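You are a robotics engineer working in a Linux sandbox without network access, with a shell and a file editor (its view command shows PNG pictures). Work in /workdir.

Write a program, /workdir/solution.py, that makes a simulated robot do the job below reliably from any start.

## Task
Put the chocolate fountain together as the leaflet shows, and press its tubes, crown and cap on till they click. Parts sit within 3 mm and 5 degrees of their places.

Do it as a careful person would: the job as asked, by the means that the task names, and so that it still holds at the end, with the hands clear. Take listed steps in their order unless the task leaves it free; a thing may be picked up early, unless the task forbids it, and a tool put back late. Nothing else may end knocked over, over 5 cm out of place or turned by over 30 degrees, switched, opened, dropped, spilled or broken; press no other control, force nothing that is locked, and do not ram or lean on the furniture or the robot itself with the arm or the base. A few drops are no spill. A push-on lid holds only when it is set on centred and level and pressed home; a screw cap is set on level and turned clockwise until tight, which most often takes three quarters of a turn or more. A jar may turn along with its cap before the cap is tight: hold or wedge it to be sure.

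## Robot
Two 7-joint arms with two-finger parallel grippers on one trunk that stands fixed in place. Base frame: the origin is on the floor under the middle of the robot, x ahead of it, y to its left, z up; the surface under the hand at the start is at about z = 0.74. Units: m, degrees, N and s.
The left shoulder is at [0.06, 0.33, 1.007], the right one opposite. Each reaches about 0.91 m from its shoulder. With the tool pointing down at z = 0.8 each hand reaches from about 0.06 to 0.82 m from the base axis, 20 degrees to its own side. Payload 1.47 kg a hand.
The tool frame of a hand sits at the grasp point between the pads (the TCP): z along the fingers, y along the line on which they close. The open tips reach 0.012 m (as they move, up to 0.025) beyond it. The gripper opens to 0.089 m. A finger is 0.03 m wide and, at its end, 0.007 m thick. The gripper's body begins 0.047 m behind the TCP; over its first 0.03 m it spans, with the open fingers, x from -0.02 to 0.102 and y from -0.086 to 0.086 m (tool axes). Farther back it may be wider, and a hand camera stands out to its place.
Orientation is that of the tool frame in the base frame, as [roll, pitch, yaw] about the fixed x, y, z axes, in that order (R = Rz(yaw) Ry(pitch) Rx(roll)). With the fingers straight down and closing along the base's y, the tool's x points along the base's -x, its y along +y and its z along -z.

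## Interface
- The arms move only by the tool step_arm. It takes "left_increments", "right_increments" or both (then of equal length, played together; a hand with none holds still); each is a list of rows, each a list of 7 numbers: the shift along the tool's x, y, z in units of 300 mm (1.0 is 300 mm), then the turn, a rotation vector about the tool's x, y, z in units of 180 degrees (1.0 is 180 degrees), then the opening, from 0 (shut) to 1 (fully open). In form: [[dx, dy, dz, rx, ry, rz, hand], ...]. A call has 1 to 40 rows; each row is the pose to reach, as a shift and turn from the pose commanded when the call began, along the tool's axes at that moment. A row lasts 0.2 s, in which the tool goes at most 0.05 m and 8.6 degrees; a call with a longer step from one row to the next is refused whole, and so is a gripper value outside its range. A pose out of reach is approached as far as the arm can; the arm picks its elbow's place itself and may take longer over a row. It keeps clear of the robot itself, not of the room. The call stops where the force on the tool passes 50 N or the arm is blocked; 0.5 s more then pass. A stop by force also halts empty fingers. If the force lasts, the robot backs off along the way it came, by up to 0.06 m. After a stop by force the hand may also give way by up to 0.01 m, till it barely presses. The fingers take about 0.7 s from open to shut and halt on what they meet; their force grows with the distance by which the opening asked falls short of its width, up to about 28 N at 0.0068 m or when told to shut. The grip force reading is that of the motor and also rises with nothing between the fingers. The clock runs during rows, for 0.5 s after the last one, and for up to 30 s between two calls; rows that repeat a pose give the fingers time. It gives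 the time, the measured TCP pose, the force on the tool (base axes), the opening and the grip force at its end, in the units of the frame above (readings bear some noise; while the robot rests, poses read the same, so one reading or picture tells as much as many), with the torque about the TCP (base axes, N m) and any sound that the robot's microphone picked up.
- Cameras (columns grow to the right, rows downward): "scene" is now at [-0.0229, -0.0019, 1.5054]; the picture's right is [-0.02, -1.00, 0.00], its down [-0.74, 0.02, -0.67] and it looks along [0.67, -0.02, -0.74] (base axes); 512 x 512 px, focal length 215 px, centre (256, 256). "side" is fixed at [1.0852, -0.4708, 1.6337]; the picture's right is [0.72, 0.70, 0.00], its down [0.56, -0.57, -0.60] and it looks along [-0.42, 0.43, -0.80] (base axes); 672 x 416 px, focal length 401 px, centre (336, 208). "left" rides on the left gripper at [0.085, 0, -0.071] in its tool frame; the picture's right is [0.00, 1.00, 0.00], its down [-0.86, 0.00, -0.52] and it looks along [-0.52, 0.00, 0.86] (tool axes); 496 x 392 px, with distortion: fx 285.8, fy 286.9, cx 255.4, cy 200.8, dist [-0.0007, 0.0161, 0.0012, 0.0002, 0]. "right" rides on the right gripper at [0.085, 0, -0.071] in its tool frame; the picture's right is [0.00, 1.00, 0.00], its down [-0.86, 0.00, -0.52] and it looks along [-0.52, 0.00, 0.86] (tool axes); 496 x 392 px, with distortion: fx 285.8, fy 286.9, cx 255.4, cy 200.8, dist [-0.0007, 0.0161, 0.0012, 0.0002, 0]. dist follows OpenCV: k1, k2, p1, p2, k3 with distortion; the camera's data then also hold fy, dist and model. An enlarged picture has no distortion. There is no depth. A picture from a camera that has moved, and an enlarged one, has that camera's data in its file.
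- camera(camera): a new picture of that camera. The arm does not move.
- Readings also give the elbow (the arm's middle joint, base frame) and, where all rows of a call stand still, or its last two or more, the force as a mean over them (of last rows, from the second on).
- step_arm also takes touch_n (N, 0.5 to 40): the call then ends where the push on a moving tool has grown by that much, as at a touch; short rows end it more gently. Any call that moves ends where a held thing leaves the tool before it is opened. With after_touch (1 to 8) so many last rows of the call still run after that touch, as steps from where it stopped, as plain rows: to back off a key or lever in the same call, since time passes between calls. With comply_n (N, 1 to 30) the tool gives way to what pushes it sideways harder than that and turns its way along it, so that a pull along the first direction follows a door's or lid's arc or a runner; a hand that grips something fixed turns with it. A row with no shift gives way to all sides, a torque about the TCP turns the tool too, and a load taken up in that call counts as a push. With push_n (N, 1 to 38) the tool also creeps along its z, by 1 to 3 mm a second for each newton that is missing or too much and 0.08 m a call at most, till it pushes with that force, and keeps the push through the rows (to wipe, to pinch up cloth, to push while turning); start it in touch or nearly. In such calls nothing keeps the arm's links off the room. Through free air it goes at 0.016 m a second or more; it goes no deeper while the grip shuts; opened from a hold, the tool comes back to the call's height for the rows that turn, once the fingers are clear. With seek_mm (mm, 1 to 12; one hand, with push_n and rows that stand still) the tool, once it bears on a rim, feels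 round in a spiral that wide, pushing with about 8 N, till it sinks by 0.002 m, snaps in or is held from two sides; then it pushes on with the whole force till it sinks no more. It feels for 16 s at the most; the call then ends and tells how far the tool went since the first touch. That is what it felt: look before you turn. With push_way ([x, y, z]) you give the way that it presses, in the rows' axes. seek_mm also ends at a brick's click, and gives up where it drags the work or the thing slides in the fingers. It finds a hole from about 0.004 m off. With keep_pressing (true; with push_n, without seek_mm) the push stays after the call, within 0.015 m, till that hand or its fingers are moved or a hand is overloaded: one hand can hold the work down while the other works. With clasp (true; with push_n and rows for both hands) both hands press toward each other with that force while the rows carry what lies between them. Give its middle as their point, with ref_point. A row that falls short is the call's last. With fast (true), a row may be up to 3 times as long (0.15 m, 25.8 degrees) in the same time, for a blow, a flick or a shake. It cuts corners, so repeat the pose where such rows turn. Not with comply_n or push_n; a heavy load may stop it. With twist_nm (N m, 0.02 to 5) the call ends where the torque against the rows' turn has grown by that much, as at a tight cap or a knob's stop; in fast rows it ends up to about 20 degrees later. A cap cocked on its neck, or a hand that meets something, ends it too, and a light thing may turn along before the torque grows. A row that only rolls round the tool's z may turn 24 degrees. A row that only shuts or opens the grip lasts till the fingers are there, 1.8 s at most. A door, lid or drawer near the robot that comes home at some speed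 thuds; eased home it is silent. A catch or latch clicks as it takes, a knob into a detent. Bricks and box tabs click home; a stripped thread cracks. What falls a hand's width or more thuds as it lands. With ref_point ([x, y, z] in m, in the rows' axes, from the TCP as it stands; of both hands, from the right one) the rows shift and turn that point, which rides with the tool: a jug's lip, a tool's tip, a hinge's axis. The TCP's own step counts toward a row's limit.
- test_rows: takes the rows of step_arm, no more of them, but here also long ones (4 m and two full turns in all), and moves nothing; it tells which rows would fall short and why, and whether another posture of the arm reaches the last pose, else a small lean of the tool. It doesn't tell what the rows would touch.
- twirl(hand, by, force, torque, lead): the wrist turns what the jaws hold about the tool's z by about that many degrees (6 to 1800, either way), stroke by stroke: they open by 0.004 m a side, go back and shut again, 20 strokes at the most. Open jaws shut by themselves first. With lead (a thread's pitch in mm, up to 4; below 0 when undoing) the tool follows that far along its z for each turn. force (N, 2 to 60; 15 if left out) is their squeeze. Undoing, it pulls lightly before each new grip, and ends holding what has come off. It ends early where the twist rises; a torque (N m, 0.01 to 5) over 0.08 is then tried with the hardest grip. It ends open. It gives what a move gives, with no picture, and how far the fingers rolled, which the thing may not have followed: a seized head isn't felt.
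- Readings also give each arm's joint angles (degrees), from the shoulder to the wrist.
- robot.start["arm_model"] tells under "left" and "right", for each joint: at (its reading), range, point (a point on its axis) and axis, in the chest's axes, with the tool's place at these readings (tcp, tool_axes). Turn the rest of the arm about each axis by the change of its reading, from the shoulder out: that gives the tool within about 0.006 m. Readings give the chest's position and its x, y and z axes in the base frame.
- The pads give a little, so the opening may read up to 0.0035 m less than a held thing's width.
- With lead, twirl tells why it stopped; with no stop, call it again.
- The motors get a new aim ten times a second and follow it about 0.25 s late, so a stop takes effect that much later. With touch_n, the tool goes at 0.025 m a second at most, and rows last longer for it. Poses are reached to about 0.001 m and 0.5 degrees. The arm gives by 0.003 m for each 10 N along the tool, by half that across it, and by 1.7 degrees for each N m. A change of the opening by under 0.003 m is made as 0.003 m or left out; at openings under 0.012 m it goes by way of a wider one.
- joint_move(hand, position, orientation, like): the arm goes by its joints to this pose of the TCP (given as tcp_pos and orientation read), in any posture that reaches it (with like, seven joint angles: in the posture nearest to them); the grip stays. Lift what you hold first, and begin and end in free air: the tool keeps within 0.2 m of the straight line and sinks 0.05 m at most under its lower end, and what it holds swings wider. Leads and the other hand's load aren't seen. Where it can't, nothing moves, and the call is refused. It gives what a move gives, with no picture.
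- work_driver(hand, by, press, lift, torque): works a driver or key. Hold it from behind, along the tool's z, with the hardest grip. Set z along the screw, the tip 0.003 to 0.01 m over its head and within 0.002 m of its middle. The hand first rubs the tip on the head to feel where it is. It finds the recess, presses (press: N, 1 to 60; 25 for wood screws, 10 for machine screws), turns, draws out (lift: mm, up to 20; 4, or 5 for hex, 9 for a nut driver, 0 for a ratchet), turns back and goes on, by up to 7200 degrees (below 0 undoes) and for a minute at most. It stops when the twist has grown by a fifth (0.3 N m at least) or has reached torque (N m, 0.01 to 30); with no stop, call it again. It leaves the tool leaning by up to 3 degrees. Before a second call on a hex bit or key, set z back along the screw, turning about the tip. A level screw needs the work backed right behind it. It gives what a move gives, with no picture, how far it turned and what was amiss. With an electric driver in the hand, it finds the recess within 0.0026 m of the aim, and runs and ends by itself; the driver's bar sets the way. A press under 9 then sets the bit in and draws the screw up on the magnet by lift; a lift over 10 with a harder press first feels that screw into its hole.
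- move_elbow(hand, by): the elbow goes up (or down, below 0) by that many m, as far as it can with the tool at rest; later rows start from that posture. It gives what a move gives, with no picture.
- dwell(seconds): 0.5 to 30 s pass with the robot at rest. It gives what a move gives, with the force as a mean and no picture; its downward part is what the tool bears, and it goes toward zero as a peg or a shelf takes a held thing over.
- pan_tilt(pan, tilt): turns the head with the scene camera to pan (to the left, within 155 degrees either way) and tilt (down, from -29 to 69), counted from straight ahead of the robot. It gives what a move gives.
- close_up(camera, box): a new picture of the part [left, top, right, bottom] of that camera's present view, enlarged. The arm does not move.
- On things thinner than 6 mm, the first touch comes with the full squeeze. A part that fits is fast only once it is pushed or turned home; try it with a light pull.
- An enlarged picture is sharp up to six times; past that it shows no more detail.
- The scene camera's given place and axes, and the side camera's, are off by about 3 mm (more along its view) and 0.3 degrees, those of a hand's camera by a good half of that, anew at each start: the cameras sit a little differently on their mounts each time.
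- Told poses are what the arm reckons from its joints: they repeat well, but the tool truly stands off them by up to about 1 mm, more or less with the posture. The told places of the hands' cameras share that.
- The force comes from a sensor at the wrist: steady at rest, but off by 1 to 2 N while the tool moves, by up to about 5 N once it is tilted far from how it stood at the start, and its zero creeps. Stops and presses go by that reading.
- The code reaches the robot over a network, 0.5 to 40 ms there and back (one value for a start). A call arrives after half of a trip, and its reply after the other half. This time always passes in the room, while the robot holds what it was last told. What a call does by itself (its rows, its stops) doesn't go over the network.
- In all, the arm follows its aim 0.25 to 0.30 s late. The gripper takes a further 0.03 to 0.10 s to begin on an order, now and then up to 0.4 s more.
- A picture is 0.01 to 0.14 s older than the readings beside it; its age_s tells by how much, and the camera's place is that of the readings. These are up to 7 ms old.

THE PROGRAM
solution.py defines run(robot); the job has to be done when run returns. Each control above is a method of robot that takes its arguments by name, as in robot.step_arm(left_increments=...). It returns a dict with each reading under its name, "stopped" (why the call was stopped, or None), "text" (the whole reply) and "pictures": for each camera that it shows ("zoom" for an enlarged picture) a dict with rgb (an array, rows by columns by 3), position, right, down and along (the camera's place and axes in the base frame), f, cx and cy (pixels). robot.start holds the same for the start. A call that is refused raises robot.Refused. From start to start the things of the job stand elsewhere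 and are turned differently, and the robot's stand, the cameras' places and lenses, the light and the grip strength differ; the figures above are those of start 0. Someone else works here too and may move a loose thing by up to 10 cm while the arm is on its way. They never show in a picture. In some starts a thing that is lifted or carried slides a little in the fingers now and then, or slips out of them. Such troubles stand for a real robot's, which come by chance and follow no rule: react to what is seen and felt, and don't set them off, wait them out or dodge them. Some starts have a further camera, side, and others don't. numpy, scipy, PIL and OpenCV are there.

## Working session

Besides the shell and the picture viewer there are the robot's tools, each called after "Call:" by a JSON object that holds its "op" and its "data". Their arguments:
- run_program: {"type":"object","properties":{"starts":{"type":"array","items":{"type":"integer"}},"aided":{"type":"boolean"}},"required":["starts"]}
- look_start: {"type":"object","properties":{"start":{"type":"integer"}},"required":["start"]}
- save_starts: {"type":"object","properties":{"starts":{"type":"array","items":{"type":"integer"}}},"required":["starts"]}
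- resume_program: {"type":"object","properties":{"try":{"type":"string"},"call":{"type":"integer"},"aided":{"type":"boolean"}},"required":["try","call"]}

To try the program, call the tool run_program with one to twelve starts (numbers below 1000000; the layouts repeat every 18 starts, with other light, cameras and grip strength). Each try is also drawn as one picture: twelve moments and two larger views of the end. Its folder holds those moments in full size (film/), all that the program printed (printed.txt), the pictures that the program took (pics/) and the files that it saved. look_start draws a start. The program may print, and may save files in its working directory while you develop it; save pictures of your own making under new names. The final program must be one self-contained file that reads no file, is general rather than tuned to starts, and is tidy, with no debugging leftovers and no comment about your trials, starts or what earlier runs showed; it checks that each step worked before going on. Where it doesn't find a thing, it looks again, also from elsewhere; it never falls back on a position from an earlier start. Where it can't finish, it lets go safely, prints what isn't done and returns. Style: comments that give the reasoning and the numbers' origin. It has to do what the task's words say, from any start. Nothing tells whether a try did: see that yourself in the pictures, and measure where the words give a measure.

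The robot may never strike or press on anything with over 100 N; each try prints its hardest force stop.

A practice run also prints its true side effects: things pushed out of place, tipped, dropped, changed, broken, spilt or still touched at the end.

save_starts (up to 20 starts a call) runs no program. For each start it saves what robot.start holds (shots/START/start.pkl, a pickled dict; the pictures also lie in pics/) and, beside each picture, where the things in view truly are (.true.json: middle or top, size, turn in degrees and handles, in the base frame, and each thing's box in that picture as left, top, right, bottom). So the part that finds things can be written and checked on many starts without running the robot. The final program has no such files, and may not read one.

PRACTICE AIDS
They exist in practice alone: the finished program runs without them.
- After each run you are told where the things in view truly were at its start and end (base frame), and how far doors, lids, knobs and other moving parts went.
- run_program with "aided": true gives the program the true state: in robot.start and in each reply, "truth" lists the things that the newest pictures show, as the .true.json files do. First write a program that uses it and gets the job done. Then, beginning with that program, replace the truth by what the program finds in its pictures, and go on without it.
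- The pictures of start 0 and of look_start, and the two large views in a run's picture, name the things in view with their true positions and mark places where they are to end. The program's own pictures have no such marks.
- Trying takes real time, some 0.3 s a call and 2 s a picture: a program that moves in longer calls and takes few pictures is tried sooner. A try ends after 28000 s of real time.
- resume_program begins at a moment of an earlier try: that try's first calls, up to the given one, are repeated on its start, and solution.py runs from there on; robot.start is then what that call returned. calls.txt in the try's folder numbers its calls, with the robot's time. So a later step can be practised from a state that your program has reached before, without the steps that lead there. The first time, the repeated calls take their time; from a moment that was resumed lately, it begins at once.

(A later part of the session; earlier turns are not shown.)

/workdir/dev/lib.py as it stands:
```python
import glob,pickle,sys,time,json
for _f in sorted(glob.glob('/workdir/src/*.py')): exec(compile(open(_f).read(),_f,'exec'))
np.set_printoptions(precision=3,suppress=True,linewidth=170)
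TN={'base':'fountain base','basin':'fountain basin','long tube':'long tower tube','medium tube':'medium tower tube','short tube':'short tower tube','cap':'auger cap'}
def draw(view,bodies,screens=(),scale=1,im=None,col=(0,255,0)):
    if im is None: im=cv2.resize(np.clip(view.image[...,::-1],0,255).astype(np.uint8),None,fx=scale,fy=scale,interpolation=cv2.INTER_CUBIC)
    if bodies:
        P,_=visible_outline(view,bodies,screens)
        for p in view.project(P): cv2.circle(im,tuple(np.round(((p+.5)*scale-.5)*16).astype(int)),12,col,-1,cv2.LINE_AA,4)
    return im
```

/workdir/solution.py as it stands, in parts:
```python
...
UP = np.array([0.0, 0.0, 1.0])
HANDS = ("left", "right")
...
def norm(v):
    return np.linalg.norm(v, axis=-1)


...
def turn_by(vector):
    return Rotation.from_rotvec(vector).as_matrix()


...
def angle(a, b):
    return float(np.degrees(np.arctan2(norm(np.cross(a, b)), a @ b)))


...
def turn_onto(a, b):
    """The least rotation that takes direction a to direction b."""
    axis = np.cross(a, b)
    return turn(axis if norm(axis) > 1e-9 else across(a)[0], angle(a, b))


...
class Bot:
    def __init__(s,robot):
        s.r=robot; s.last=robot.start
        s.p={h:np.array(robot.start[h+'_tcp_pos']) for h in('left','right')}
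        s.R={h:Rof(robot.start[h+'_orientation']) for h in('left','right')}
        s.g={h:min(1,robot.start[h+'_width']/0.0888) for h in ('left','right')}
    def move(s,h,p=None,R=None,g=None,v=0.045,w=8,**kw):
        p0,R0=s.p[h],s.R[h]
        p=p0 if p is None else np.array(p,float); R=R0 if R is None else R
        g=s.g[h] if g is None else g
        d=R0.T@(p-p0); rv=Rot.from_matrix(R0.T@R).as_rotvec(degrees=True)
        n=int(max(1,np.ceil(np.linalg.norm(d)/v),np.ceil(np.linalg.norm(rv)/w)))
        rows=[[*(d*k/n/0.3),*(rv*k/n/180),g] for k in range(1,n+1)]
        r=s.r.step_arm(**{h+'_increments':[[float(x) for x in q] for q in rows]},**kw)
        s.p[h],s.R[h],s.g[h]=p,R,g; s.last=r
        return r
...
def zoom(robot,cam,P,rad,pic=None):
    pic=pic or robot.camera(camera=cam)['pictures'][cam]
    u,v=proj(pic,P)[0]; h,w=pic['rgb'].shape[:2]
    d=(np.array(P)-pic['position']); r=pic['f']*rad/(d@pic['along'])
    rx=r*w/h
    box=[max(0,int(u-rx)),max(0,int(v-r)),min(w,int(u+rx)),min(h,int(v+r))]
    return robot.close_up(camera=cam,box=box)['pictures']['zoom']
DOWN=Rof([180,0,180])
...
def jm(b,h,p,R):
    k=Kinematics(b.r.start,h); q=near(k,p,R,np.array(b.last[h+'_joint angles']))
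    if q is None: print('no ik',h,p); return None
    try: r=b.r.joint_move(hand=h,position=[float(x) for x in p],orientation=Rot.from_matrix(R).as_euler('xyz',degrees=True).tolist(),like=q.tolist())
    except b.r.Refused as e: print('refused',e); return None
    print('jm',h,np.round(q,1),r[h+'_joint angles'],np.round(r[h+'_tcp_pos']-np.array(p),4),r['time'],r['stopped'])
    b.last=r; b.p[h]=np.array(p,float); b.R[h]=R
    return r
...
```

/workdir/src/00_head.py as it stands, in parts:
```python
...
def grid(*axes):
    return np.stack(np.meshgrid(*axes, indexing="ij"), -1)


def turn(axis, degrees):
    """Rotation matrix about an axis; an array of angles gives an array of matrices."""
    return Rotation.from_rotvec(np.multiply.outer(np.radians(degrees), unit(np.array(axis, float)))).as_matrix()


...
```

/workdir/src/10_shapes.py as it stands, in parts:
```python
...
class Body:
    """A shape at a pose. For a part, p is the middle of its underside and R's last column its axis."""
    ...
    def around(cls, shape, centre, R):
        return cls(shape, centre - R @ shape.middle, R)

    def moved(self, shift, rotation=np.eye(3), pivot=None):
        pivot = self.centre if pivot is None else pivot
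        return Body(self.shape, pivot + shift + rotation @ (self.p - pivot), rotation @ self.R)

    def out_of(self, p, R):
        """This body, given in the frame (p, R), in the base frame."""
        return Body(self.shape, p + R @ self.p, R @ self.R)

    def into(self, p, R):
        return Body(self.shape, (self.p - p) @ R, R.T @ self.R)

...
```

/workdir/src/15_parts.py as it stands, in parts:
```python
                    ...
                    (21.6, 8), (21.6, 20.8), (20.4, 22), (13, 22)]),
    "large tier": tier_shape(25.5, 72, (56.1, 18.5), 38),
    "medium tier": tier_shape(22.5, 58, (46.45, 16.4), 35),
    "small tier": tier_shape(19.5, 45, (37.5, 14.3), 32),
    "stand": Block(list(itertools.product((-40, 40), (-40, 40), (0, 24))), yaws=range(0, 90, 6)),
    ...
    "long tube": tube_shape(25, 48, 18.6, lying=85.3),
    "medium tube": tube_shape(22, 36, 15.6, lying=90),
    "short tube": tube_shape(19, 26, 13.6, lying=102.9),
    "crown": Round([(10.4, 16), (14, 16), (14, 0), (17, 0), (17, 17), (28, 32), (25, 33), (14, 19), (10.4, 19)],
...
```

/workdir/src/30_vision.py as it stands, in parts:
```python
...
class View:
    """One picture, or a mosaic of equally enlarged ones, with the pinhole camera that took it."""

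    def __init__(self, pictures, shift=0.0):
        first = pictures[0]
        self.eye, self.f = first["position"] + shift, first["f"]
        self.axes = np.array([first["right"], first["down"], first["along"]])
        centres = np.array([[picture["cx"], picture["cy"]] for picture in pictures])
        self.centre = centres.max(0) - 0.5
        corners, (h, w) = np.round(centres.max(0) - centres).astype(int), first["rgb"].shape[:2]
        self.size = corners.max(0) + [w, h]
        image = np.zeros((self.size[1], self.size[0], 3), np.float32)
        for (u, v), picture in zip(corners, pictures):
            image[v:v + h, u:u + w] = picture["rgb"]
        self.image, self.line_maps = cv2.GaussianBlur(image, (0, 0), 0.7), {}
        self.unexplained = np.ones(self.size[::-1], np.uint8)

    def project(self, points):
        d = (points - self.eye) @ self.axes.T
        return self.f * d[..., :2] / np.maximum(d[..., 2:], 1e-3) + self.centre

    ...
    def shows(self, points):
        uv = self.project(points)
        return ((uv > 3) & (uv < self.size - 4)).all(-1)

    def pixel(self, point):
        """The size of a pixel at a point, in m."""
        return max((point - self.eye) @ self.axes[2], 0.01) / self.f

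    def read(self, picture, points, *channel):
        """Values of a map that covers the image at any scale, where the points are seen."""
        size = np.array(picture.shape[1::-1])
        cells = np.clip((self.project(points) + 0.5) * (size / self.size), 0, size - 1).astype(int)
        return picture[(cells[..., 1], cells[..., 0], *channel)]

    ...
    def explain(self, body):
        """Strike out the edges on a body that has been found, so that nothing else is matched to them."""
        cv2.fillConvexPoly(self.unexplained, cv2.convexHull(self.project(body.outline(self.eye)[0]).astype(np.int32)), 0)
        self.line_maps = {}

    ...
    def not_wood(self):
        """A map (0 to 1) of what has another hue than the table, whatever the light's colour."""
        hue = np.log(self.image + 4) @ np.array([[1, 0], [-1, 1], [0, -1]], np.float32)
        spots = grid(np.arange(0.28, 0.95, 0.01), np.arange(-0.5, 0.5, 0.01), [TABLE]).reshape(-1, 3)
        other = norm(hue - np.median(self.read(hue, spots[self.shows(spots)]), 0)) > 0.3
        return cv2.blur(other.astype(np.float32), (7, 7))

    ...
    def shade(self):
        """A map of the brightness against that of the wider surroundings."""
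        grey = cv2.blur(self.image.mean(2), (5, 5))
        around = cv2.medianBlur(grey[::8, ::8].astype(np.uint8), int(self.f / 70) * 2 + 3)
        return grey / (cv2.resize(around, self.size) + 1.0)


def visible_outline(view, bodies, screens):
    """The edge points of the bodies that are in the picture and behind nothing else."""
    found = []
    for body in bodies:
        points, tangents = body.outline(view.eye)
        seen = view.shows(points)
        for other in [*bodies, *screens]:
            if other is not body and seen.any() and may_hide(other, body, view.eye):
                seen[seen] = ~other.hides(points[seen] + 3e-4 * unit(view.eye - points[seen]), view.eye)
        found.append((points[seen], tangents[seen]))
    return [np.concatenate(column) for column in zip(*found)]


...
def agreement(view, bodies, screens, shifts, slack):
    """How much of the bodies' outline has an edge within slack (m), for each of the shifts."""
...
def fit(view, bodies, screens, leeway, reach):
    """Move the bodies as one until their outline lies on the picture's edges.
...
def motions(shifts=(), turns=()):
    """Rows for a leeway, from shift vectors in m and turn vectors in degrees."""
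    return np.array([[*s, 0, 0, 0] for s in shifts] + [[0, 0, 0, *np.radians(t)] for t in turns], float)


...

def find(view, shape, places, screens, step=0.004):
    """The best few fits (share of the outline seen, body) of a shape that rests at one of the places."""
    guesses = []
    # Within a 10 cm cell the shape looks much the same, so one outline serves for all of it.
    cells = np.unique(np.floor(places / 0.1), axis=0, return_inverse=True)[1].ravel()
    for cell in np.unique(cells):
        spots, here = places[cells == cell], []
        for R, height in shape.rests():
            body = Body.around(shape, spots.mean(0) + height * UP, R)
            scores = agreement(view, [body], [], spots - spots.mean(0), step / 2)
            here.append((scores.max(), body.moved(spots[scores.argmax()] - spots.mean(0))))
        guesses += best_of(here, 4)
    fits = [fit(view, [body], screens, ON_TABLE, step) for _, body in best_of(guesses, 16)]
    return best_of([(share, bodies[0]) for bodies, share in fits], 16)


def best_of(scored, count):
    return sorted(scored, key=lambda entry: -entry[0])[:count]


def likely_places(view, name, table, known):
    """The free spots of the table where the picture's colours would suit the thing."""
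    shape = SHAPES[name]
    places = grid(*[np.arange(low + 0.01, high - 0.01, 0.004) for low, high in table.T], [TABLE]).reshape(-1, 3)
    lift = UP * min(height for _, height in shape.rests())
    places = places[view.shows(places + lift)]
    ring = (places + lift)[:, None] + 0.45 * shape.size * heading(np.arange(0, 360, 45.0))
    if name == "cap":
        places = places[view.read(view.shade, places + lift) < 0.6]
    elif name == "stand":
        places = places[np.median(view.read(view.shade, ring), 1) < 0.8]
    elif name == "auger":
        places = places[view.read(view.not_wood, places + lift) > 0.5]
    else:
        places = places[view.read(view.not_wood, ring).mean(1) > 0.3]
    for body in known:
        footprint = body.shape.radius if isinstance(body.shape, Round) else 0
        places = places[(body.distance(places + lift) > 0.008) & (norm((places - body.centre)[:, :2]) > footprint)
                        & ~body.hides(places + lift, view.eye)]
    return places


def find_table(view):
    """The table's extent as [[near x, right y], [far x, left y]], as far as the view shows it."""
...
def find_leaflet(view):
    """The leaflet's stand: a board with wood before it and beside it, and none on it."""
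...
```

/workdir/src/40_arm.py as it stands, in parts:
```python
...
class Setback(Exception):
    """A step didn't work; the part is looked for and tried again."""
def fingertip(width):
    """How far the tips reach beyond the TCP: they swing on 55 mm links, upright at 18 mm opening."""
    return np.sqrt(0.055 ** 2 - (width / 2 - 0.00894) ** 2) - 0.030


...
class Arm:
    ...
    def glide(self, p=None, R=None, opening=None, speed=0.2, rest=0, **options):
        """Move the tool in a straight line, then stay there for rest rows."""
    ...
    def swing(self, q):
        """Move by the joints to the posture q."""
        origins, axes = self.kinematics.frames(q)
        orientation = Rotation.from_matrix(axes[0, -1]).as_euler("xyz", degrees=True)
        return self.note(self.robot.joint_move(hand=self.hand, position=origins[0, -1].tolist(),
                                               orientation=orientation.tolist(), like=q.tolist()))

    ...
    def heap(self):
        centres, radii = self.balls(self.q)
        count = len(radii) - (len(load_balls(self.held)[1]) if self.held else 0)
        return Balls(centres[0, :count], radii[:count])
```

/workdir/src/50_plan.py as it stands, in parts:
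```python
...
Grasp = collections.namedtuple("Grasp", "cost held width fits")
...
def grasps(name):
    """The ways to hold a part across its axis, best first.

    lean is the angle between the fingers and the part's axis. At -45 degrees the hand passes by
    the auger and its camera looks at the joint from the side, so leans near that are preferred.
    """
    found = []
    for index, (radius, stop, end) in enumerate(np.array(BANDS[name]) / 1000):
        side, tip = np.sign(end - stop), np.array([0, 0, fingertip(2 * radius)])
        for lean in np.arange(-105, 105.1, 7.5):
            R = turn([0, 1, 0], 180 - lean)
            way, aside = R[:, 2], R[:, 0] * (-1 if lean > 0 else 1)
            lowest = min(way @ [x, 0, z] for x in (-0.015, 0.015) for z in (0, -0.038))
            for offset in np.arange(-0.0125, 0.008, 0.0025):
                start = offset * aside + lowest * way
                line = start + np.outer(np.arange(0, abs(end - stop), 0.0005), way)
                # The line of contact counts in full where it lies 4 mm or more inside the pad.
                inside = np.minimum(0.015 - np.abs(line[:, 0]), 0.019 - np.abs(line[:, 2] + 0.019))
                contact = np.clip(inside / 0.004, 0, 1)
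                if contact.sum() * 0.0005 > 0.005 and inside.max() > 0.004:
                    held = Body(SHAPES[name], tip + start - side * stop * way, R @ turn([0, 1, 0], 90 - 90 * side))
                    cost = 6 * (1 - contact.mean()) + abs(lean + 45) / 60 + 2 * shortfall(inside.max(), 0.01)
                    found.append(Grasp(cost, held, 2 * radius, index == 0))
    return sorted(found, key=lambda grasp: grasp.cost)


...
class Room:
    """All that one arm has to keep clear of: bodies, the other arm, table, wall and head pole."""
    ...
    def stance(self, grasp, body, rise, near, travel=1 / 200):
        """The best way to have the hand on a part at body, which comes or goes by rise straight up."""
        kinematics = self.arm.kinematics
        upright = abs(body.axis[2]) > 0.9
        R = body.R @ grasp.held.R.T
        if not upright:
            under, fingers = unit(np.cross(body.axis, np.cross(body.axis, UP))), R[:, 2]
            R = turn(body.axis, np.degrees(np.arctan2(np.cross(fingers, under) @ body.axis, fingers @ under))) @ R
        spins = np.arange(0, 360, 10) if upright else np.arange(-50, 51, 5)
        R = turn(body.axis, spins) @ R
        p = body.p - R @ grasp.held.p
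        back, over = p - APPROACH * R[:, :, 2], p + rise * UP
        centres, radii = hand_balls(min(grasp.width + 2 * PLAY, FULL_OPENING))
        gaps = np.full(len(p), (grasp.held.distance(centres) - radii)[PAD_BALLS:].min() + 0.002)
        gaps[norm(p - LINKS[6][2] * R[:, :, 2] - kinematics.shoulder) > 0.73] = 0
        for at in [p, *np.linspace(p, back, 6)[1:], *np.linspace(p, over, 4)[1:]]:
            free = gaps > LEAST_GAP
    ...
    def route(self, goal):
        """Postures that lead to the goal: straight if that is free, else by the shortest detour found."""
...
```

```bash
cd /workdir && python3 - <<'EOF'
s=open('src/30_vision.py').read()
a=s.index('        """A map of the brightness against'); b=s.index('def visible_outline')
s=s[:a]+'''        """A map of the brightness against that of the wood round about."""
        grey = cv2.blur(self.image.mean(2), (5, 5))
        wood = (self.not_wood[::8, ::8] < 0.1).astype(np.float32)
        total, weight = (cv2.GaussianBlur(m, (0, 0), self.f / 100) for m in (grey[::8, ::8] * wood, wood))
        return grey / (cv2.resize(total / (weight + 1e-6), self.size) + 1)


'''+s[b:]
s=s.replace("places = places[view.read(view.shade, places + lift) < 0.6]","places = places[view.read(view.shade, ring).mean(1) < 0.6]")
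open('src/30_vision.py','w').write(s)
s=open('src/50_plan.py').read()
s=s.replace('''    return sorted(found, key=lambda grasp''','''    if name == "cap":
        # Held end to end, the cap can be fetched with the hand leaning far over, as from under the basin.
        shape = SHAPES[name]
        for x, end in itertools.product((-0.0105, 0, 0.0105), (-90, 90)):
            centre = np.array([x, 0, fingertip(shape.height) - 0.0045])
            found.append(Grasp(6, Body.around(shape, centre, turn([1, 0, 0], end)), shape.height, False))
    return sorted(found, key=lambda grasp''')
s=s.replace("np.arange(-50, 51, 5)","np.arange(-60, 61, 5)")
open('src/50_plan.py','w').write(s)
EOF
export OMP_NUM_THREADS=1 OPENBLAS_NUM_THREADS=1; python3 t_survey.py 109 110 > /tmp/a & python3 t_survey.py 116 117 >/tmp/b; wait; cat /tmp/a /tmp/b;  python3 t_plan.py `seq 108 116` > /tmp/a & python3 t_plan.py `seq 117 125` >/tmp/b; wait; cat /tmp/a /tmp/b
```

```text
109 29s 0.58stat 70/65 augu 0/0 !282capa 55/55 
110 26s 0.71augu 48/0 
116 30s 0.77stat 51/48 augu 0/0 !299
117 25s 0.68basa 56/22 stat 60/59 augu 0/0 !302capa 51/48 !341
0 4s bas l0 2/0/0; aug r-45 1/1/1; lon l-45 1/1/1; lar l-45 2/1/2; med l-82 2/1/2; med r-45 2/1/1; sho l-90 2/1/1; sma r0 2/0/1; cro r-45 1/1/1; cap NONE(2)
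1 5s bas l0 2/0/0; auger NONE(0); lon r-45 4/5/1; lar r-52 2/1/1; med l90 3/1/1; med r-45 2/1/1; sho l-90 2/1/1; sma r-52 2/1/1; cro r-45 1/1/1; cap NONE(18)
2 4s bas l0 2/0/1; aug r-45 1/1/0; lon l-45 1/1/1; lar l-52 2/1/1; med l-82 2/2/1; med r-45 2/1/1; sho l-90 2/1/1; sma r-45 2/1/1; cro r-45 1/1/1; cap r-82 2/4/2
3 3s bas l0 2/0/1; aug l-45 1/1/0; lon r-90 2/2/3; lar l-45 2/1/1; med l-75 2/1/1; med r-45 2/1/1; sho l-90 2/1/1; sma r-52 2/1/1; cro r-45 1/1/1; cap l-22 5/3/2
4 3s bas l0 2/1/1; aug l-45 1/1/0; lon l-60 2/2/1; lar r-45 2/1/2; med l-52 1/1/1; med r-45 2/1/1; sho l-90 2/1/1; sma r-45 2/2/1; cro r-45 1/1/1; cap r-105 5/3/2
5 5s bas l0 2/0/0; aug l-45 1/1/0; long tube NONE(116); lar r-52 2/1/2; med l-82 2/4/1; med r-45 2/1/1; sho l-90 2/2/1; sma r-52 2/1/1; cro l-45 1/1/1; cap l-82 2/3/2
6 4s bas l0 2/1/1; aug l-45 1/1/0; lon r75 3/3/1; lar r-52 2/1/1; med l-45 1/1/1; med r-45 2/1/1; sho l-90 2/2/1; sma r-45 2/1/1; cro r-45 1/1/1; cap NONE(42)
7 3s bas l0 2/0/1; aug r-45 1/1/0; lon r-60 2/1/1; lar r-52 2/1/1; med l-52 1/1/1; med r-45 2/1/1; sho l-90 2/1/1; sma r-52 2/1/1; cro r-45 1/1/1; cap r-82 2/3/2
8 6s bas l0 2/0/0; auger NONE(0); lon l-45 1/1/1; lar l-45 2/1/1; med r-82 2/4/2; med r-45 2/1/1; sho r-90 2/1/1; sma r-45 2/1/1; cro r-45 1/1/1; cap l-30 2/3/1
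9 3s bas r0 2/1/0; auger NONE(0); lon r-60 2/1/2; lar r-52 2/1/2; med l-75 2/1/1; med r-45 2/1/1; sho l-90 2/2/1; sma r-52 2/1/1; cro r-45 1/1/1; cap r-82 2/3/2
10 6s bas l0 2/0/1; aug r-45 1/1/1; lon r-60 2/2/2; lar r-45 2/1/2; med l-68 2/1/1; med r-45 2/1/1; sho l105 6/1/1; sma l0 2/1/1; cro r-45 1/1/1; cap r-90 2/3/3
11 4s bas l0 2/0/0; aug r-45 1/1/0; lon r-52 1/1/1; lar r-52 2/1/1; med l-75 2/2/1; med l-45 2/1/1; sho l-105 5/2/2; sma r-52 2/1/1; cro r-45 1/1/1; cap NONE(0)
12 4s bas r0 2/1/0; aug r-45 1/1/0; lon l-38 5/5/1; lar l-52 2/1/1; med l-45 1/1/1; med r-45 2/1/1; sho l-90 2/2/1; sma r-45 2/1/1; cro r-45 1/1/1; cap r-90 2/3/3
13 2s bas l0 2/0/1; aug r-45 1/1/0; lon l-45 1/1/1; lar r-52 2/1/1; med l-45 1/1/1; med r-45 2/1/1; sho l-90 2/1/1; sma r-52 2/1/1; cro l-45 1/1/0; cap l-82 2/3/2
14 4s bas r0 2/1/0; aug r-45 1/1/0; lon r-90 2/1/4; lar r-52 2/1/1; med l-45 1/1/1; med r-45 2/1/1; sho l-90 2/1/1; sma r-52 2/2/1; cro r-45 1/1/1; cap l-82 2/3/2
15 4s bas l0 2/0/0; aug r-45 1/1/1; lon l-90 2/1/4; lar l-45 2/1/2; med l-45 1/1/1; med r-45 2/1/1; sho l-90 2/1/1; sma r0 2/0/1; cro r-45 1/1/1; cap NONE(3)
16 3s bas l0 2/0/1; aug r-45 1/1/1; lon r-45 1/1/1; lar r-52 2/1/1; med l-75 2/2/1; med r-45 2/1/1; sho l-90 2/2/1; sma r0 2/1/1; cro r-45 1/1/1; cap r-82 2/3/2
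17 4s bas l0 2/0/0; aug r-45 1/1/1; lon l-90 2/1/3; lar r-45 2/1/2; med l-45 1/1/1; med r-45 2/1/1; sho r-90 2/1/1; sma r0 2/0/1; cro r-45 1/1/1; cap l-90 2/3/3
```

```bash
cd /workdir && python3 - <<'EOF'
import cv2,numpy as np
ims=[cv2.resize(cv2.imread(f'pics/s_{s}.png')[0:420,:2048],None,fx=.6,fy=.6,interpolation=cv2.INTER_AREA) for s in (109,116,117)]
cv2.imwrite('pics/m.png',np.vstack(ims))
EOF
```

```text
(no output)
```

View /workdir/pics/m.png

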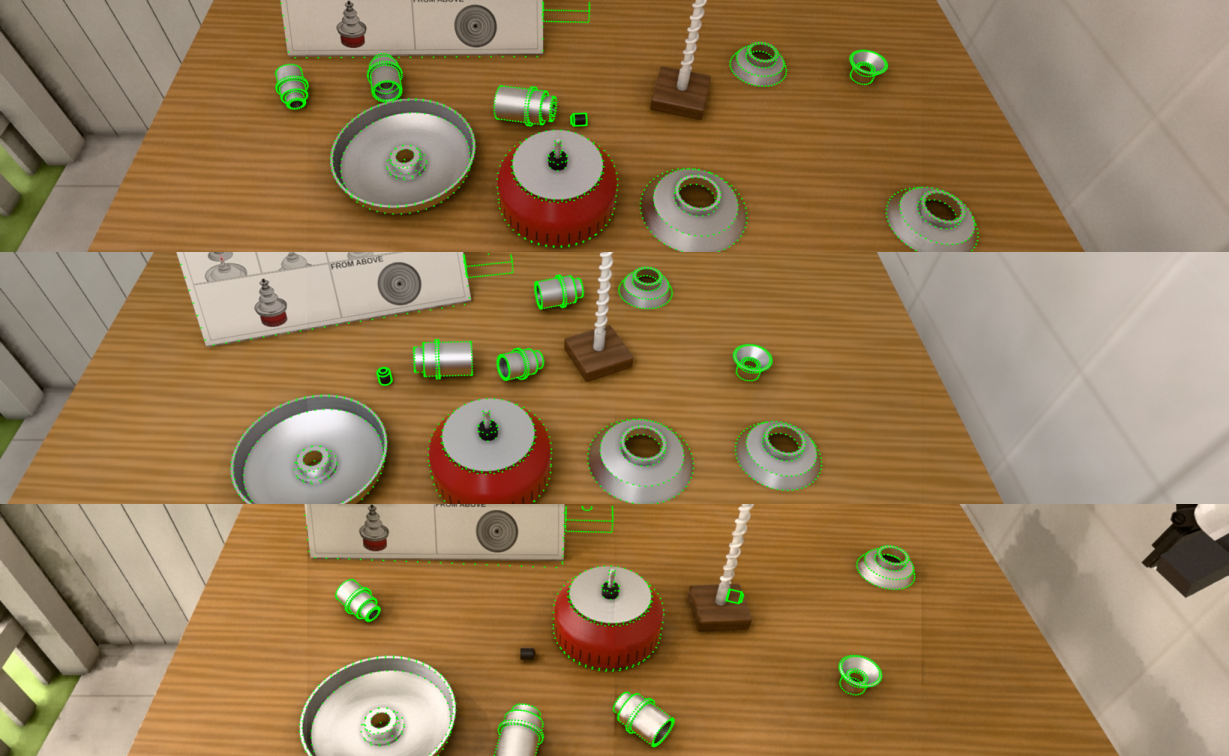

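```bash
cd /workdir && python3 - <<'EOF'
s=open('src/30_vision.py').read()
s=s.replace("places = places[view.shows(places + lift)]\n","places = places[view.shows((places + lift)[:, None] + shape.size * np.vstack([np.eye(3), -np.eye(3)])).all(1)]\n")
s=s.replace('''def find(view''','''def locate(view, bodies, screens, leeway, step=0.002):
    """Like fit, but first try all poses within one and a half times the leeway, step (m) apart."""
    def choices(rows, lever):
        counts = (1.5 * norm(rows) * lever / step).astype(int)
        return grid(*[np.arange(-n, n + 1) * 1.5 / max(n, 1) for n in counts]).reshape(-1, len(rows)) @ rows

    shifts, guesses = choices(leeway[:, :3], 1), []
    for twist in choices(leeway[:, 3:], bodies[0].shape.size):
        turned = [body.moved(0, turn_by(twist), bodies[0].centre) for body in bodies]
        scores = agreement(view, turned, screens, shifts, step / 2)
        guesses.append((scores.max(), [body.moved(shifts[scores.argmax()]) for body in turned]))
    starts = [bodies] + [guess for _, guess in best_of(guesses, 3)]
    return max((fit(view, start, screens, leeway, step) for start in starts), key=lambda result: result[1])


def find(view''')
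open('src/30_vision.py','w').write(s)
EOF
cat > src/60_scene.py <<'EOF'


# ---------------------------------------------------------------------------------------------
# Keeping track of where things are
# ---------------------------------------------------------------------------------------------

SEEN = 0.4  # the share of an outline that has to lie on edges; chance matches stay under it
STAND_TOP = 0.024


class Scene:
    """What stands where, and the looking that keeps this true."""

    def __init__(self, robot, arms):
        self.robot, self.arms = robot, {arm.hand: arm for arm in arms}
        self.things, self.fitted = {}, ["base"]
        self.table, self.wall = None, -0.68
        # Each camera as a view in the frame that it rides in, and how far it sits off its told place.
        self.lenses, self.offsets = {}, {name: np.zeros(3) for name in ("scene", *HANDS)}
        for hand, arm in self.arms.items():
            lens = self.lenses[hand] = View([robot.start["pictures"][hand]])
            lens.eye, lens.axes = (lens.eye - arm.p) @ arm.R, lens.axes @ arm.R

    def frame(self, camera):
        return (self.arms[camera].p, self.arms[camera].R) if camera in HANDS else (np.zeros(3), np.eye(3))

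    def shoot(self, camera, boxes):
        pictures = [self.robot.close_up(camera=camera, box=[int(v) for v in box])["pictures"]["zoom"] for box in boxes]
        return View(pictures, self.frame(camera)[1] @ self.offsets[camera])

    def look(self, camera, point=None, radius=None):
        """A view of the ball round a point, enlarged six times at most; without one, the whole view."""
        (p, R), lens = self.frame(camera), self.lenses[camera]
        if point is None:
            return self.shoot(camera, [[0, 0, *lens.size]])
        point = (point - p) @ R
        size = lens.size * np.clip(2 * radius / lens.pixel(point) / lens.size[1], 1 / 6, 1)
        corner = np.clip(lens.project(point) - size / 2, 0, lens.size - size)
        return self.shoot(camera, [np.round([*corner, *(corner + size)])])

    def overview(self):
        """The table in reach of the arms, as a mosaic from the head with about a pixel to the mm."""
        lens = self.lenses["scene"]
        corners = lens.project(grid([0.25, 1.05], [-0.64, 0.6], [TABLE, TABLE + 0.03]).reshape(-1, 3))
        low, high, side = corners.min(0), corners.max(0), int(0.46 * lens.f)
        counts = np.minimum(np.ceil((high - low) / side - 0.1), lens.size // side).astype(int)
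        first = np.clip((low + high - counts * side) / 2, 0, lens.size - counts * side).astype(int)
        return self.shoot("scene", [[*corner, *(corner + side)] for corner in first + side * grid(*map(range, counts)).reshape(-1, 2)])

    def others(self, *names):
        return [body for name, body in self.things.items() if name not in names]

    def screens(self, *names):
        """All that can hide the named things."""
        loads = [arm.held.out_of(arm.p, arm.R) for arm in self.arms.values() if arm.held]
        return self.others(*names) + loads + [arm.heap() for arm in self.arms.values()]

    def seat(self, name):
        return Body(SHAPES[name], self.things["base"].p + SEATS[name] * UP, np.eye(3))

    def calibrate(self, arm):
        """The fingers are where the hand is, so where they seem to be tells the camera's true place."""
        fingers = arm.fingers()
        seen, share = locate(self.look(arm.hand), fingers, [], motions(0.003 * np.eye(3)), 0.003)
        if share > SEEN:
            self.offsets[arm.hand] += (fingers[0].p - seen[0].p) @ arm.R
        return share > SEEN

    def survey(self, view):
        """Confirm the things that the view shows, and search it for those that aren't where they were."""
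        if self.table is None:
            self.table = find_table(view)
            # A wall runs some 0.18 m beyond the table's right edge.
            self.wall = self.table[0, 1] - 0.14
        score, leaflet = find_leaflet(view)
        if score > 0.3:
            self.things["leaflet"] = leaflet
            view.explain(leaflet)
        for name in SHAPES:
            self.search(view, name)
            if name in self.things and name != "stand":
                view.explain(self.things[name])

    def search(self, view, name):
        shape, screens = SHAPES[name], self.screens(name)
        if name == "auger" and "stand" in self.things:
            share, body = self.auger_on(view, self.things["stand"])
            if share > 0.3:
                self.things[name] = body
                return
        found = find(view, shape, likely_places(view, name, self.table, self.others(name)), screens)
        if name == "stand":
            found = best_of([(share + self.auger_on(view, body)[0] - 0.2, body) for share, body in found], 1)
        if found and found[0][0] > SEEN:
            self.things[name] = found[0][1]

    def auger_on(self, view, stand):
        auger = Body(SHAPES["auger"], stand.p + STAND_TOP * UP, np.eye(3))
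        (auger,), share = fit(view, [auger], self.screens("auger", "stand"), motions(0.002 * np.eye(3)[:2], 0.5 * np.eye(3)[:2]), 0.003)
        return share, auger

    def see_part(self, arm, name):
        """Measure a loose part from close by."""
        body = self.things[name]
        view = self.look(arm.hand, body.centre, 1.2 * body.shape.size + 0.012)
        guesses = [body]
        if name == "cap" and abs(body.axis[2]) < 0.5:
            # From afar the cap is hardly more than a dark spot, and its ends look alike.
            guesses = [body.moved(0, turn(UP, yaw)) for yaw in range(0, 360, 30)]
        (body,), share = max((locate(view, [guess], self.screens(name), NEAR_TABLE) for guess in guesses), key=lambda result: result[1])
        if share < 0.3:
            raise Setback(f"the {name} isn't where it was")
        self.things[name] = body

    def see_load(self, arm):
        """Measure how the part sits in the hand: it can slide and swivel in the plane of the pads."""
        body = arm.held.out_of(arm.p, arm.R)
        view = self.look(arm.hand, body.centre, 1.2 * body.shape.size + 0.006)
        leeway = motions(np.diag([0.006, 0.0007, 0.006]) @ arm.R.T, np.diag([0.7, 8, 0.7]) @ arm.R.T)
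        (body,), share = locate(view, [body], self.others() + [arm.heap()], leeway, 0.0015)
        if share > 0.25:
            arm.held = body.into(arm.p, arm.R)
        return share > 0.25

    def see_fountain(self, camera, height, radius):
        """How far the fountain seems to stand from where it is thought to, or None if it isn't seen."""
        names = [name for name in self.fitted if name != "auger"]
        view = self.look(camera, self.things["base"].p + height * UP, radius)
        bodies = [self.things[name] for name in names]
        seen, share = locate(view, bodies, self.screens(*names), motions(np.diag([0.006, 0.006, 0.001])))
        return seen[0].p - bodies[0].p if share > 0.3 else None

    def shift(self, names, by):
        for name in names:
            self.things[name] = self.things[name].moved(by)


NEAR_TABLE = motions(np.diag([0.01, 0.01, 0.001]), np.diag([0.7, 0.7, 10]))
EOF
cat > src/70_job.py <<'EOF'


PARK = np.array([-30.0, -38, 0, 122, 0, 85, 0])
ENGAGE = {"basin": 0.014, "auger": 0.030, "long tube": 0.014, "large tier": 0.018, "medium tube": 0.014,
          "medium tier": 0.018, "short tube": 0.014, "small tier": 0.018, "crown": 0.014, "cap": 0.011}


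def rise_of(name):
    return (0.124 if name in ("basin", "auger") else 0.313) + 0.025 - SEATS[name]


class Job:
    def __init__(self, robot):
        self.robot = robot
        self.arms = [Arm(robot, hand) for hand in HANDS]
        self.scene = Scene(robot, self.arms)

    def room(self, arm, *without):
        return Room(arm, self.scene.others(*without), self.arms[arm is self.arms[0]], self.scene.wall)

    def travel(self, arm, goal):
        path = self.room(arm).route(goal)
        for a, b in zip(path, path[1:]):
            for q in np.linspace(a, b, int(np.abs(b - a)[:6].max() / 60) + 2)[1:]:
                if arm.swing(q)["stopped"]:
                    raise Setback("the arm was stopped on its way")

    def park(self, arm):
        goal = np.r_[PARK[:6], np.clip(arm.q[6], -150, 150)]
        if np.abs(goal - arm.q).max() > 10:
            self.travel(arm, goal)

    def plan(self, name, body, arms):
        best, seat = None, self.scene.seat(name)
        limit = np.inf
        rooms = [self.room(arm, name) for arm in arms]
        for grasp in grasps(name):
            for room in rooms:
                if grasp.fits and grasp.cost + 2 < limit:
                    pick = room.stance(grasp, body, 0.08, room.arm.q)
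                    put = pick and grasp.cost + pick.cost < limit and room.stance(grasp, seat, rise_of(name), pick.q_over)
                    if put and grasp.cost + pick.cost + put.cost < limit:
                        limit, best = grasp.cost + pick.cost + put.cost, (room.arm, grasp, pick)
        return best

    def begin(self):
        scene = self.scene
        for arm in self.arms:
            scene.calibrate(arm)
            arm.glide(np.r_[arm.p[:2], 1.15])
            self.park(arm)
        self.robot.pan_tilt(pan=0, tilt=50)
        scene.lenses["scene"] = View([self.robot.camera(camera="scene")["pictures"]["scene"]])
        scene.survey(scene.overview())
        base = scene.things["base"]
        arm = self.arms[int(base.p[1] < 0)]
        grasp = min(grasps("basin"), key=lambda g: g.cost)
        self.travel(arm, self.room(arm).stance(grasp, scene.seat("basin"), 0.1, arm.q).q_back)
        error = scene.see_fountain(arm.hand, 0.07, 0.11)
        scene.offsets["scene"] += error
        scene.shift(list(scene.things), error)

    def pick(self, name):
        scene = self.scene
        arm, grasp, stance = self.plan(name, scene.things[name], self.arms)
        self.park(self.arms[arm is self.arms[0]])
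        arm.glide(opening=min(grasp.width + 2 * PLAY, FULL_OPENING))
        self.travel(arm, stance.q_back)
        old = scene.things[name]
        scene.see_part(arm, name)
        body = scene.things[name]
        R = turn_onto(old.axis, body.axis) @ stance.R
        p = body.p - R @ grasp.held.p
        arm.glide(p - 0.06 * R[:, 2], R)
        arm.glide(p, R, touch_n=6)
        arm.glide(p, R)
        arm.glide(opening=0, rest=2)
        arm.held = grasp.held
        del scene.things[name]
        arm.glide(arm.p + 0.08 * UP, speed=0.08)
        scene.see_load(arm)
        return arm, grasp

    def bring(self, arm, point, **options):
        R = turn_onto(arm.R @ arm.held.axis, UP) @ arm.R
        return arm.glide(point - R @ arm.held.p, R, **options)

    def gap(self, arm, name):
        return arm.p + arm.R @ arm.held.p - self.scene.seat(name).p

    def put(self, arm, grasp, name):
        scene = self.scene
        stance = self.room(arm).stance(grasp._replace(held=arm.held), scene.seat(name), rise_of(name), arm.q)
        self.travel(arm, stance.q_over)
        scene.see_load(arm)
        print("head", scene.see_fountain("scene", 0.1, 0.14))
        self.bring(arm, scene.seat(name).p + rise_of(name) * UP)
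        self.bring(arm, scene.seat(name).p + (ENGAGE[name] + 0.02) * UP, touch_n=5)
        scene.see_load(arm)
        error = scene.see_fountain(arm.hand, SEATS[name], 0.05)
        print("hand", error)
        if error is not None and "tier" not in name and name != "basin":
            scene.shift(scene.fitted, error)
        self.bring(arm, scene.seat(name).p + (ENGAGE[name] + 0.004) * UP)
        self.bring(arm, scene.seat(name).p - 0.003 * UP, touch_n=5, speed=0.008)
        print("gap", self.gap(arm, name) * 1000)
        down = (-UP @ arm.R).tolist()
        if self.gap(arm, name)[2] > 0.007:
            arm.glide(push_n=10, seek_mm=4, push_way=down, rest=3)
            print("gap", self.gap(arm, name) * 1000)
        if name in CLICKING:
            for _ in range(14):
                reply = arm.glide(arm.p - 0.001 * UP, rest=2)
                print("gap", self.gap(arm, name) * 1000)
                if arm.force[2] > 40:
                    break
        arm.glide(opening=min(grasp.width + 2 * PLAY, FULL_OPENING), rest=1)
        arm.held = None
        scene.things[name] = scene.seat(name)
        scene.fitted.append(name)
        arm.glide(arm.p - APPROACH * arm.R[:, 2], speed=0.1)


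def run(robot):
    job = Job(robot)
    job.begin()
    for name in SEATS:
        job.put(*job.pick(name), name)
EOF
cat > dev/debug.py <<'EOF'


# ---- development wrapper (not part of the final program) ----
import pickle, traceback, sys, time, builtins
np.set_printoptions(precision=4, suppress=True, linewidth=170)
_log = None; _n = [0]; _t = [0.]
def print(*a):
    builtins.print('%6.1f' % _t[0], *a, file=_log, flush=True)
def _f(v, k=1): return '[' + ' '.join('%.*f' % (k, x) for x in v) + ']'
def _draw(view, before, after, screens, tag):
    sc = 2 if view.size[0] < 600 else 1
    im = cv2.resize(np.clip(view.image[..., ::-1], 0, 255).astype(np.uint8), None, fx=sc, fy=sc, interpolation=cv2.INTER_CUBIC)
    if after:
        P, _ = visible_outline(view, after, screens)
        for p in view.project(P): cv2.circle(im, tuple(np.round(((p + .5) * sc - .5) * 16).astype(int)), 16 * sc, (0, 255, 0), -1, cv2.LINE_AA, 4)
    if view.axes[1, 2] > 0: im = im[::-1, ::-1]
    _n[0] += 1; cv2.imwrite('v%03d_%s.jpg' % (_n[0], tag), im); return _n[0]
def _name(b): return next((n for n, s in SHAPES.items() if s is b.shape), 'x').replace(' ', '')
_locate = locate
def locate(view, bodies, screens, leeway, *a, **k):
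    r = _locate(view, bodies, screens, leeway, *a, **k); f = sys._getframe(1)
    while f.f_code.co_name.startswith('<'): f = f.f_back
    who = f.f_code.co_name
    n = 0 if view.size[0] > 600 or (_name(bodies[0]) == 'cap' and who == 'see_part' and r[1] < .3) else _draw(view, bodies, r[0], screens, who + '_' + _name(bodies[0]))
    if n or view.size[0] > 600: print('  v%d %s %s share %.2f n %d shift %s turn %.1f' % (n, who, _name(bodies[0]), r[1], len(visible_outline(view, r[0], screens)[0]), _f((r[0][0].centre - bodies[0].centre) * 1000), angle(r[0][0].axis, bodies[0].axis)))
    return r
_survey = Scene.survey
def _sv(self, view, *a, **k):
    r = _survey(self, view, *a, **k); print('  v%d survey; missing' % _draw(view, 0, list(self.things.values()), [], 'survey'), [n for n in SHAPES if n not in self.things]); return r
Scene.survey = _sv
class _Robot:
    def __init__(s, r): s._r = r; s.start = r.start; s.Refused = r.Refused; s.n = 0
    def __getattr__(s, name):
        def call(**k):
            s.n += 1
            try: r = getattr(s._r, name)(**k)
            except s.Refused as e: print('#%d REFUSED' % s.n, name, e); raise
            if 'time' in r and name not in ('camera', 'close_up'):
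                _t[0] = r['time']; h = k.get('hand') or ('left' if 'left_increments' in k else 'right')
                extra = [l for l in r['text'].split('\n') if l and not l.startswith(('left_', 'right_', 'time', 'chest', 'head'))]
                d = _f(np.array(k[h + '_increments'][-1][:3]) * 300) if name == 'step_arm' else ('dq %.0f' % np.abs(np.array(k['like']) - r[h + '_joint angles']).max() if 'like' in k else '')
                print('#%d' % s.n, name[:5], h[0], d, {a: b for a, b in k.items() if a in ('touch_n', 'push_n', 'seek_mm', 'comply_n')} or '', 'p', _f(np.array(r[h + '_tcp_pos']) * 1000), 'F', _f(r[h + '_ft_force']), 'w %.1f' % (r[h + '_width'] * 1000), _f(r[h + '_joint angles'], 0) if name == 'joint_move' else '', ' | '.join(extra)[:230])
            return r
        return call
def _wrap(name):
    f = getattr(Job, name, None)
    if f is None: return
    def g(self, *a, **k):
        print('==', name, *[x for x in a if isinstance(x, str)], *['lean %.0f' % np.degrees(np.arctan2(x.held.axis[0], -x.held.axis[2])) for x in a if isinstance(x, Grasp)])
        try: return f(self, *a, **k)
        except Setback as e: print('!! SETBACK in', name, e); raise
    setattr(Job, name, g)
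for _m in ('pick', 'put', 'set_down', 'press', 'look_around', 'check', 'let_go', 'press_down'): _wrap(_m)
_run = run
def run(robot):
    global _log
    _log = open('log.txt', 'w'); _n[0] = 0; t0 = time.process_time()
    try: _run(_Robot(robot))
    except Exception: print(traceback.format_exc()); builtins.print(traceback.format_exc()[-300:])
    L = open('log.txt').read().split('\n')
    builtins.print('t %.0f cpu %.0f clicks %d' % (_t[0], time.process_time() - t0, sum('click' in l and '#' in l for l in L)), '; '.join(l[7:90] for l in L if '!!' in l or 'Not done' in l)[:500])
EOF
cat > build.sh <<'EOF'
#!/bin/sh
cd /workdir; if [ "$1" = final ]; then cat src/*.py > solution.py; else cat src/*.py dev/debug.py $1 > solution.py; fi; python3 -m py_compile solution.py && wc -l solution.py
EOF
chmod +x build.sh; ./build.sh
```

```text
1216 solution.py
```

Call:
{"op": "run_program", "data": {"starts": [7]}}

```text
start 7: the program ran to its end; ended at 108 s after 73 calls; force stops 0; side effects: choc tube is still touched; picture: runs/009_start7/film.png
truly, at the start (base frame, m): fountain base middle [0.422, 0.047, 0.802], turned 89.0 degrees; fountain basin middle [0.537, 0.282, 0.758], turned 83.0 degrees; auger middle [0.598, -0.125, 0.873], turned -127.0 degrees; large tier middle [0.347, -0.244, 0.759], turned 176.0 degrees; medium tier middle [0.437, -0.436, 0.757], turned -114.0 degrees; small tier middle [0.762, -0.094, 0.756], turned 68.0 degrees; long tower tube middle [0.613, 0.055, 0.768], turned 154.0 degrees; medium tower tube middle [0.719, 0.173, 0.766], turned 7.0 degrees; short tower tube middle [0.738, 0.378, 0.762], turned 59.0 degrees; crown middle [0.712, -0.406, 0.756], turned -69.0 degrees; auger cap middle [0.507, -0.099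, 0.749], turned 16.0 degrees; auger stand middle [0.598, -0.125, 0.766], turned -127.0 degrees
truly, at the end (base frame, m): fountain base middle [0.422, 0.047, 0.802], turned 89.0 degrees; fountain basin middle [0.422, 0.047, 0.838], turned 53.0 degrees; auger middle [0.422, 0.047, 0.944], turned -58.0 degrees; large tier middle [0.347, -0.244, 0.759], turned 176.0 degrees; medium tier middle [0.437, -0.436, 0.757], turned -114.0 degrees; small tier middle [0.762, -0.094, 0.756], turned 68.0 degrees; long tower tube middle [0.612, 0.056, 0.849], turned 145.0 degrees; medium tower tube middle [0.719, 0.173, 0.766], turned 7.0 degrees; short tower tube middle [0.738, 0.378, 0.762], turned 59.0 degrees; crown middle [0.712, -0.406, 0.756], turned -69.0 degrees; auger cap middle [0.507, -0.099, 0.749], turned 16.0 degrees; auger stand middle [0.599, -0.125, 0.766], turned -128.0 degrees; leaflet middle [0.92, 0.2, 0.873], turned -93.0 degrees
   self.travel(arm, stance.q_over)
    ~~~~~~~~~~~^^^^^^^^^^^^^^^^^^^^
  File "solution.py", line 1049, in travel
    path = self.room(arm).route(goal)
  File "solution.py", line 889, in route
    raise Setback("there is no free way for the arm")
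<run_path>.Setback: there is no free way for the arm

t 108 cpu 33 clicks 0 !! SETBACK in put there is no free way for the arm
```

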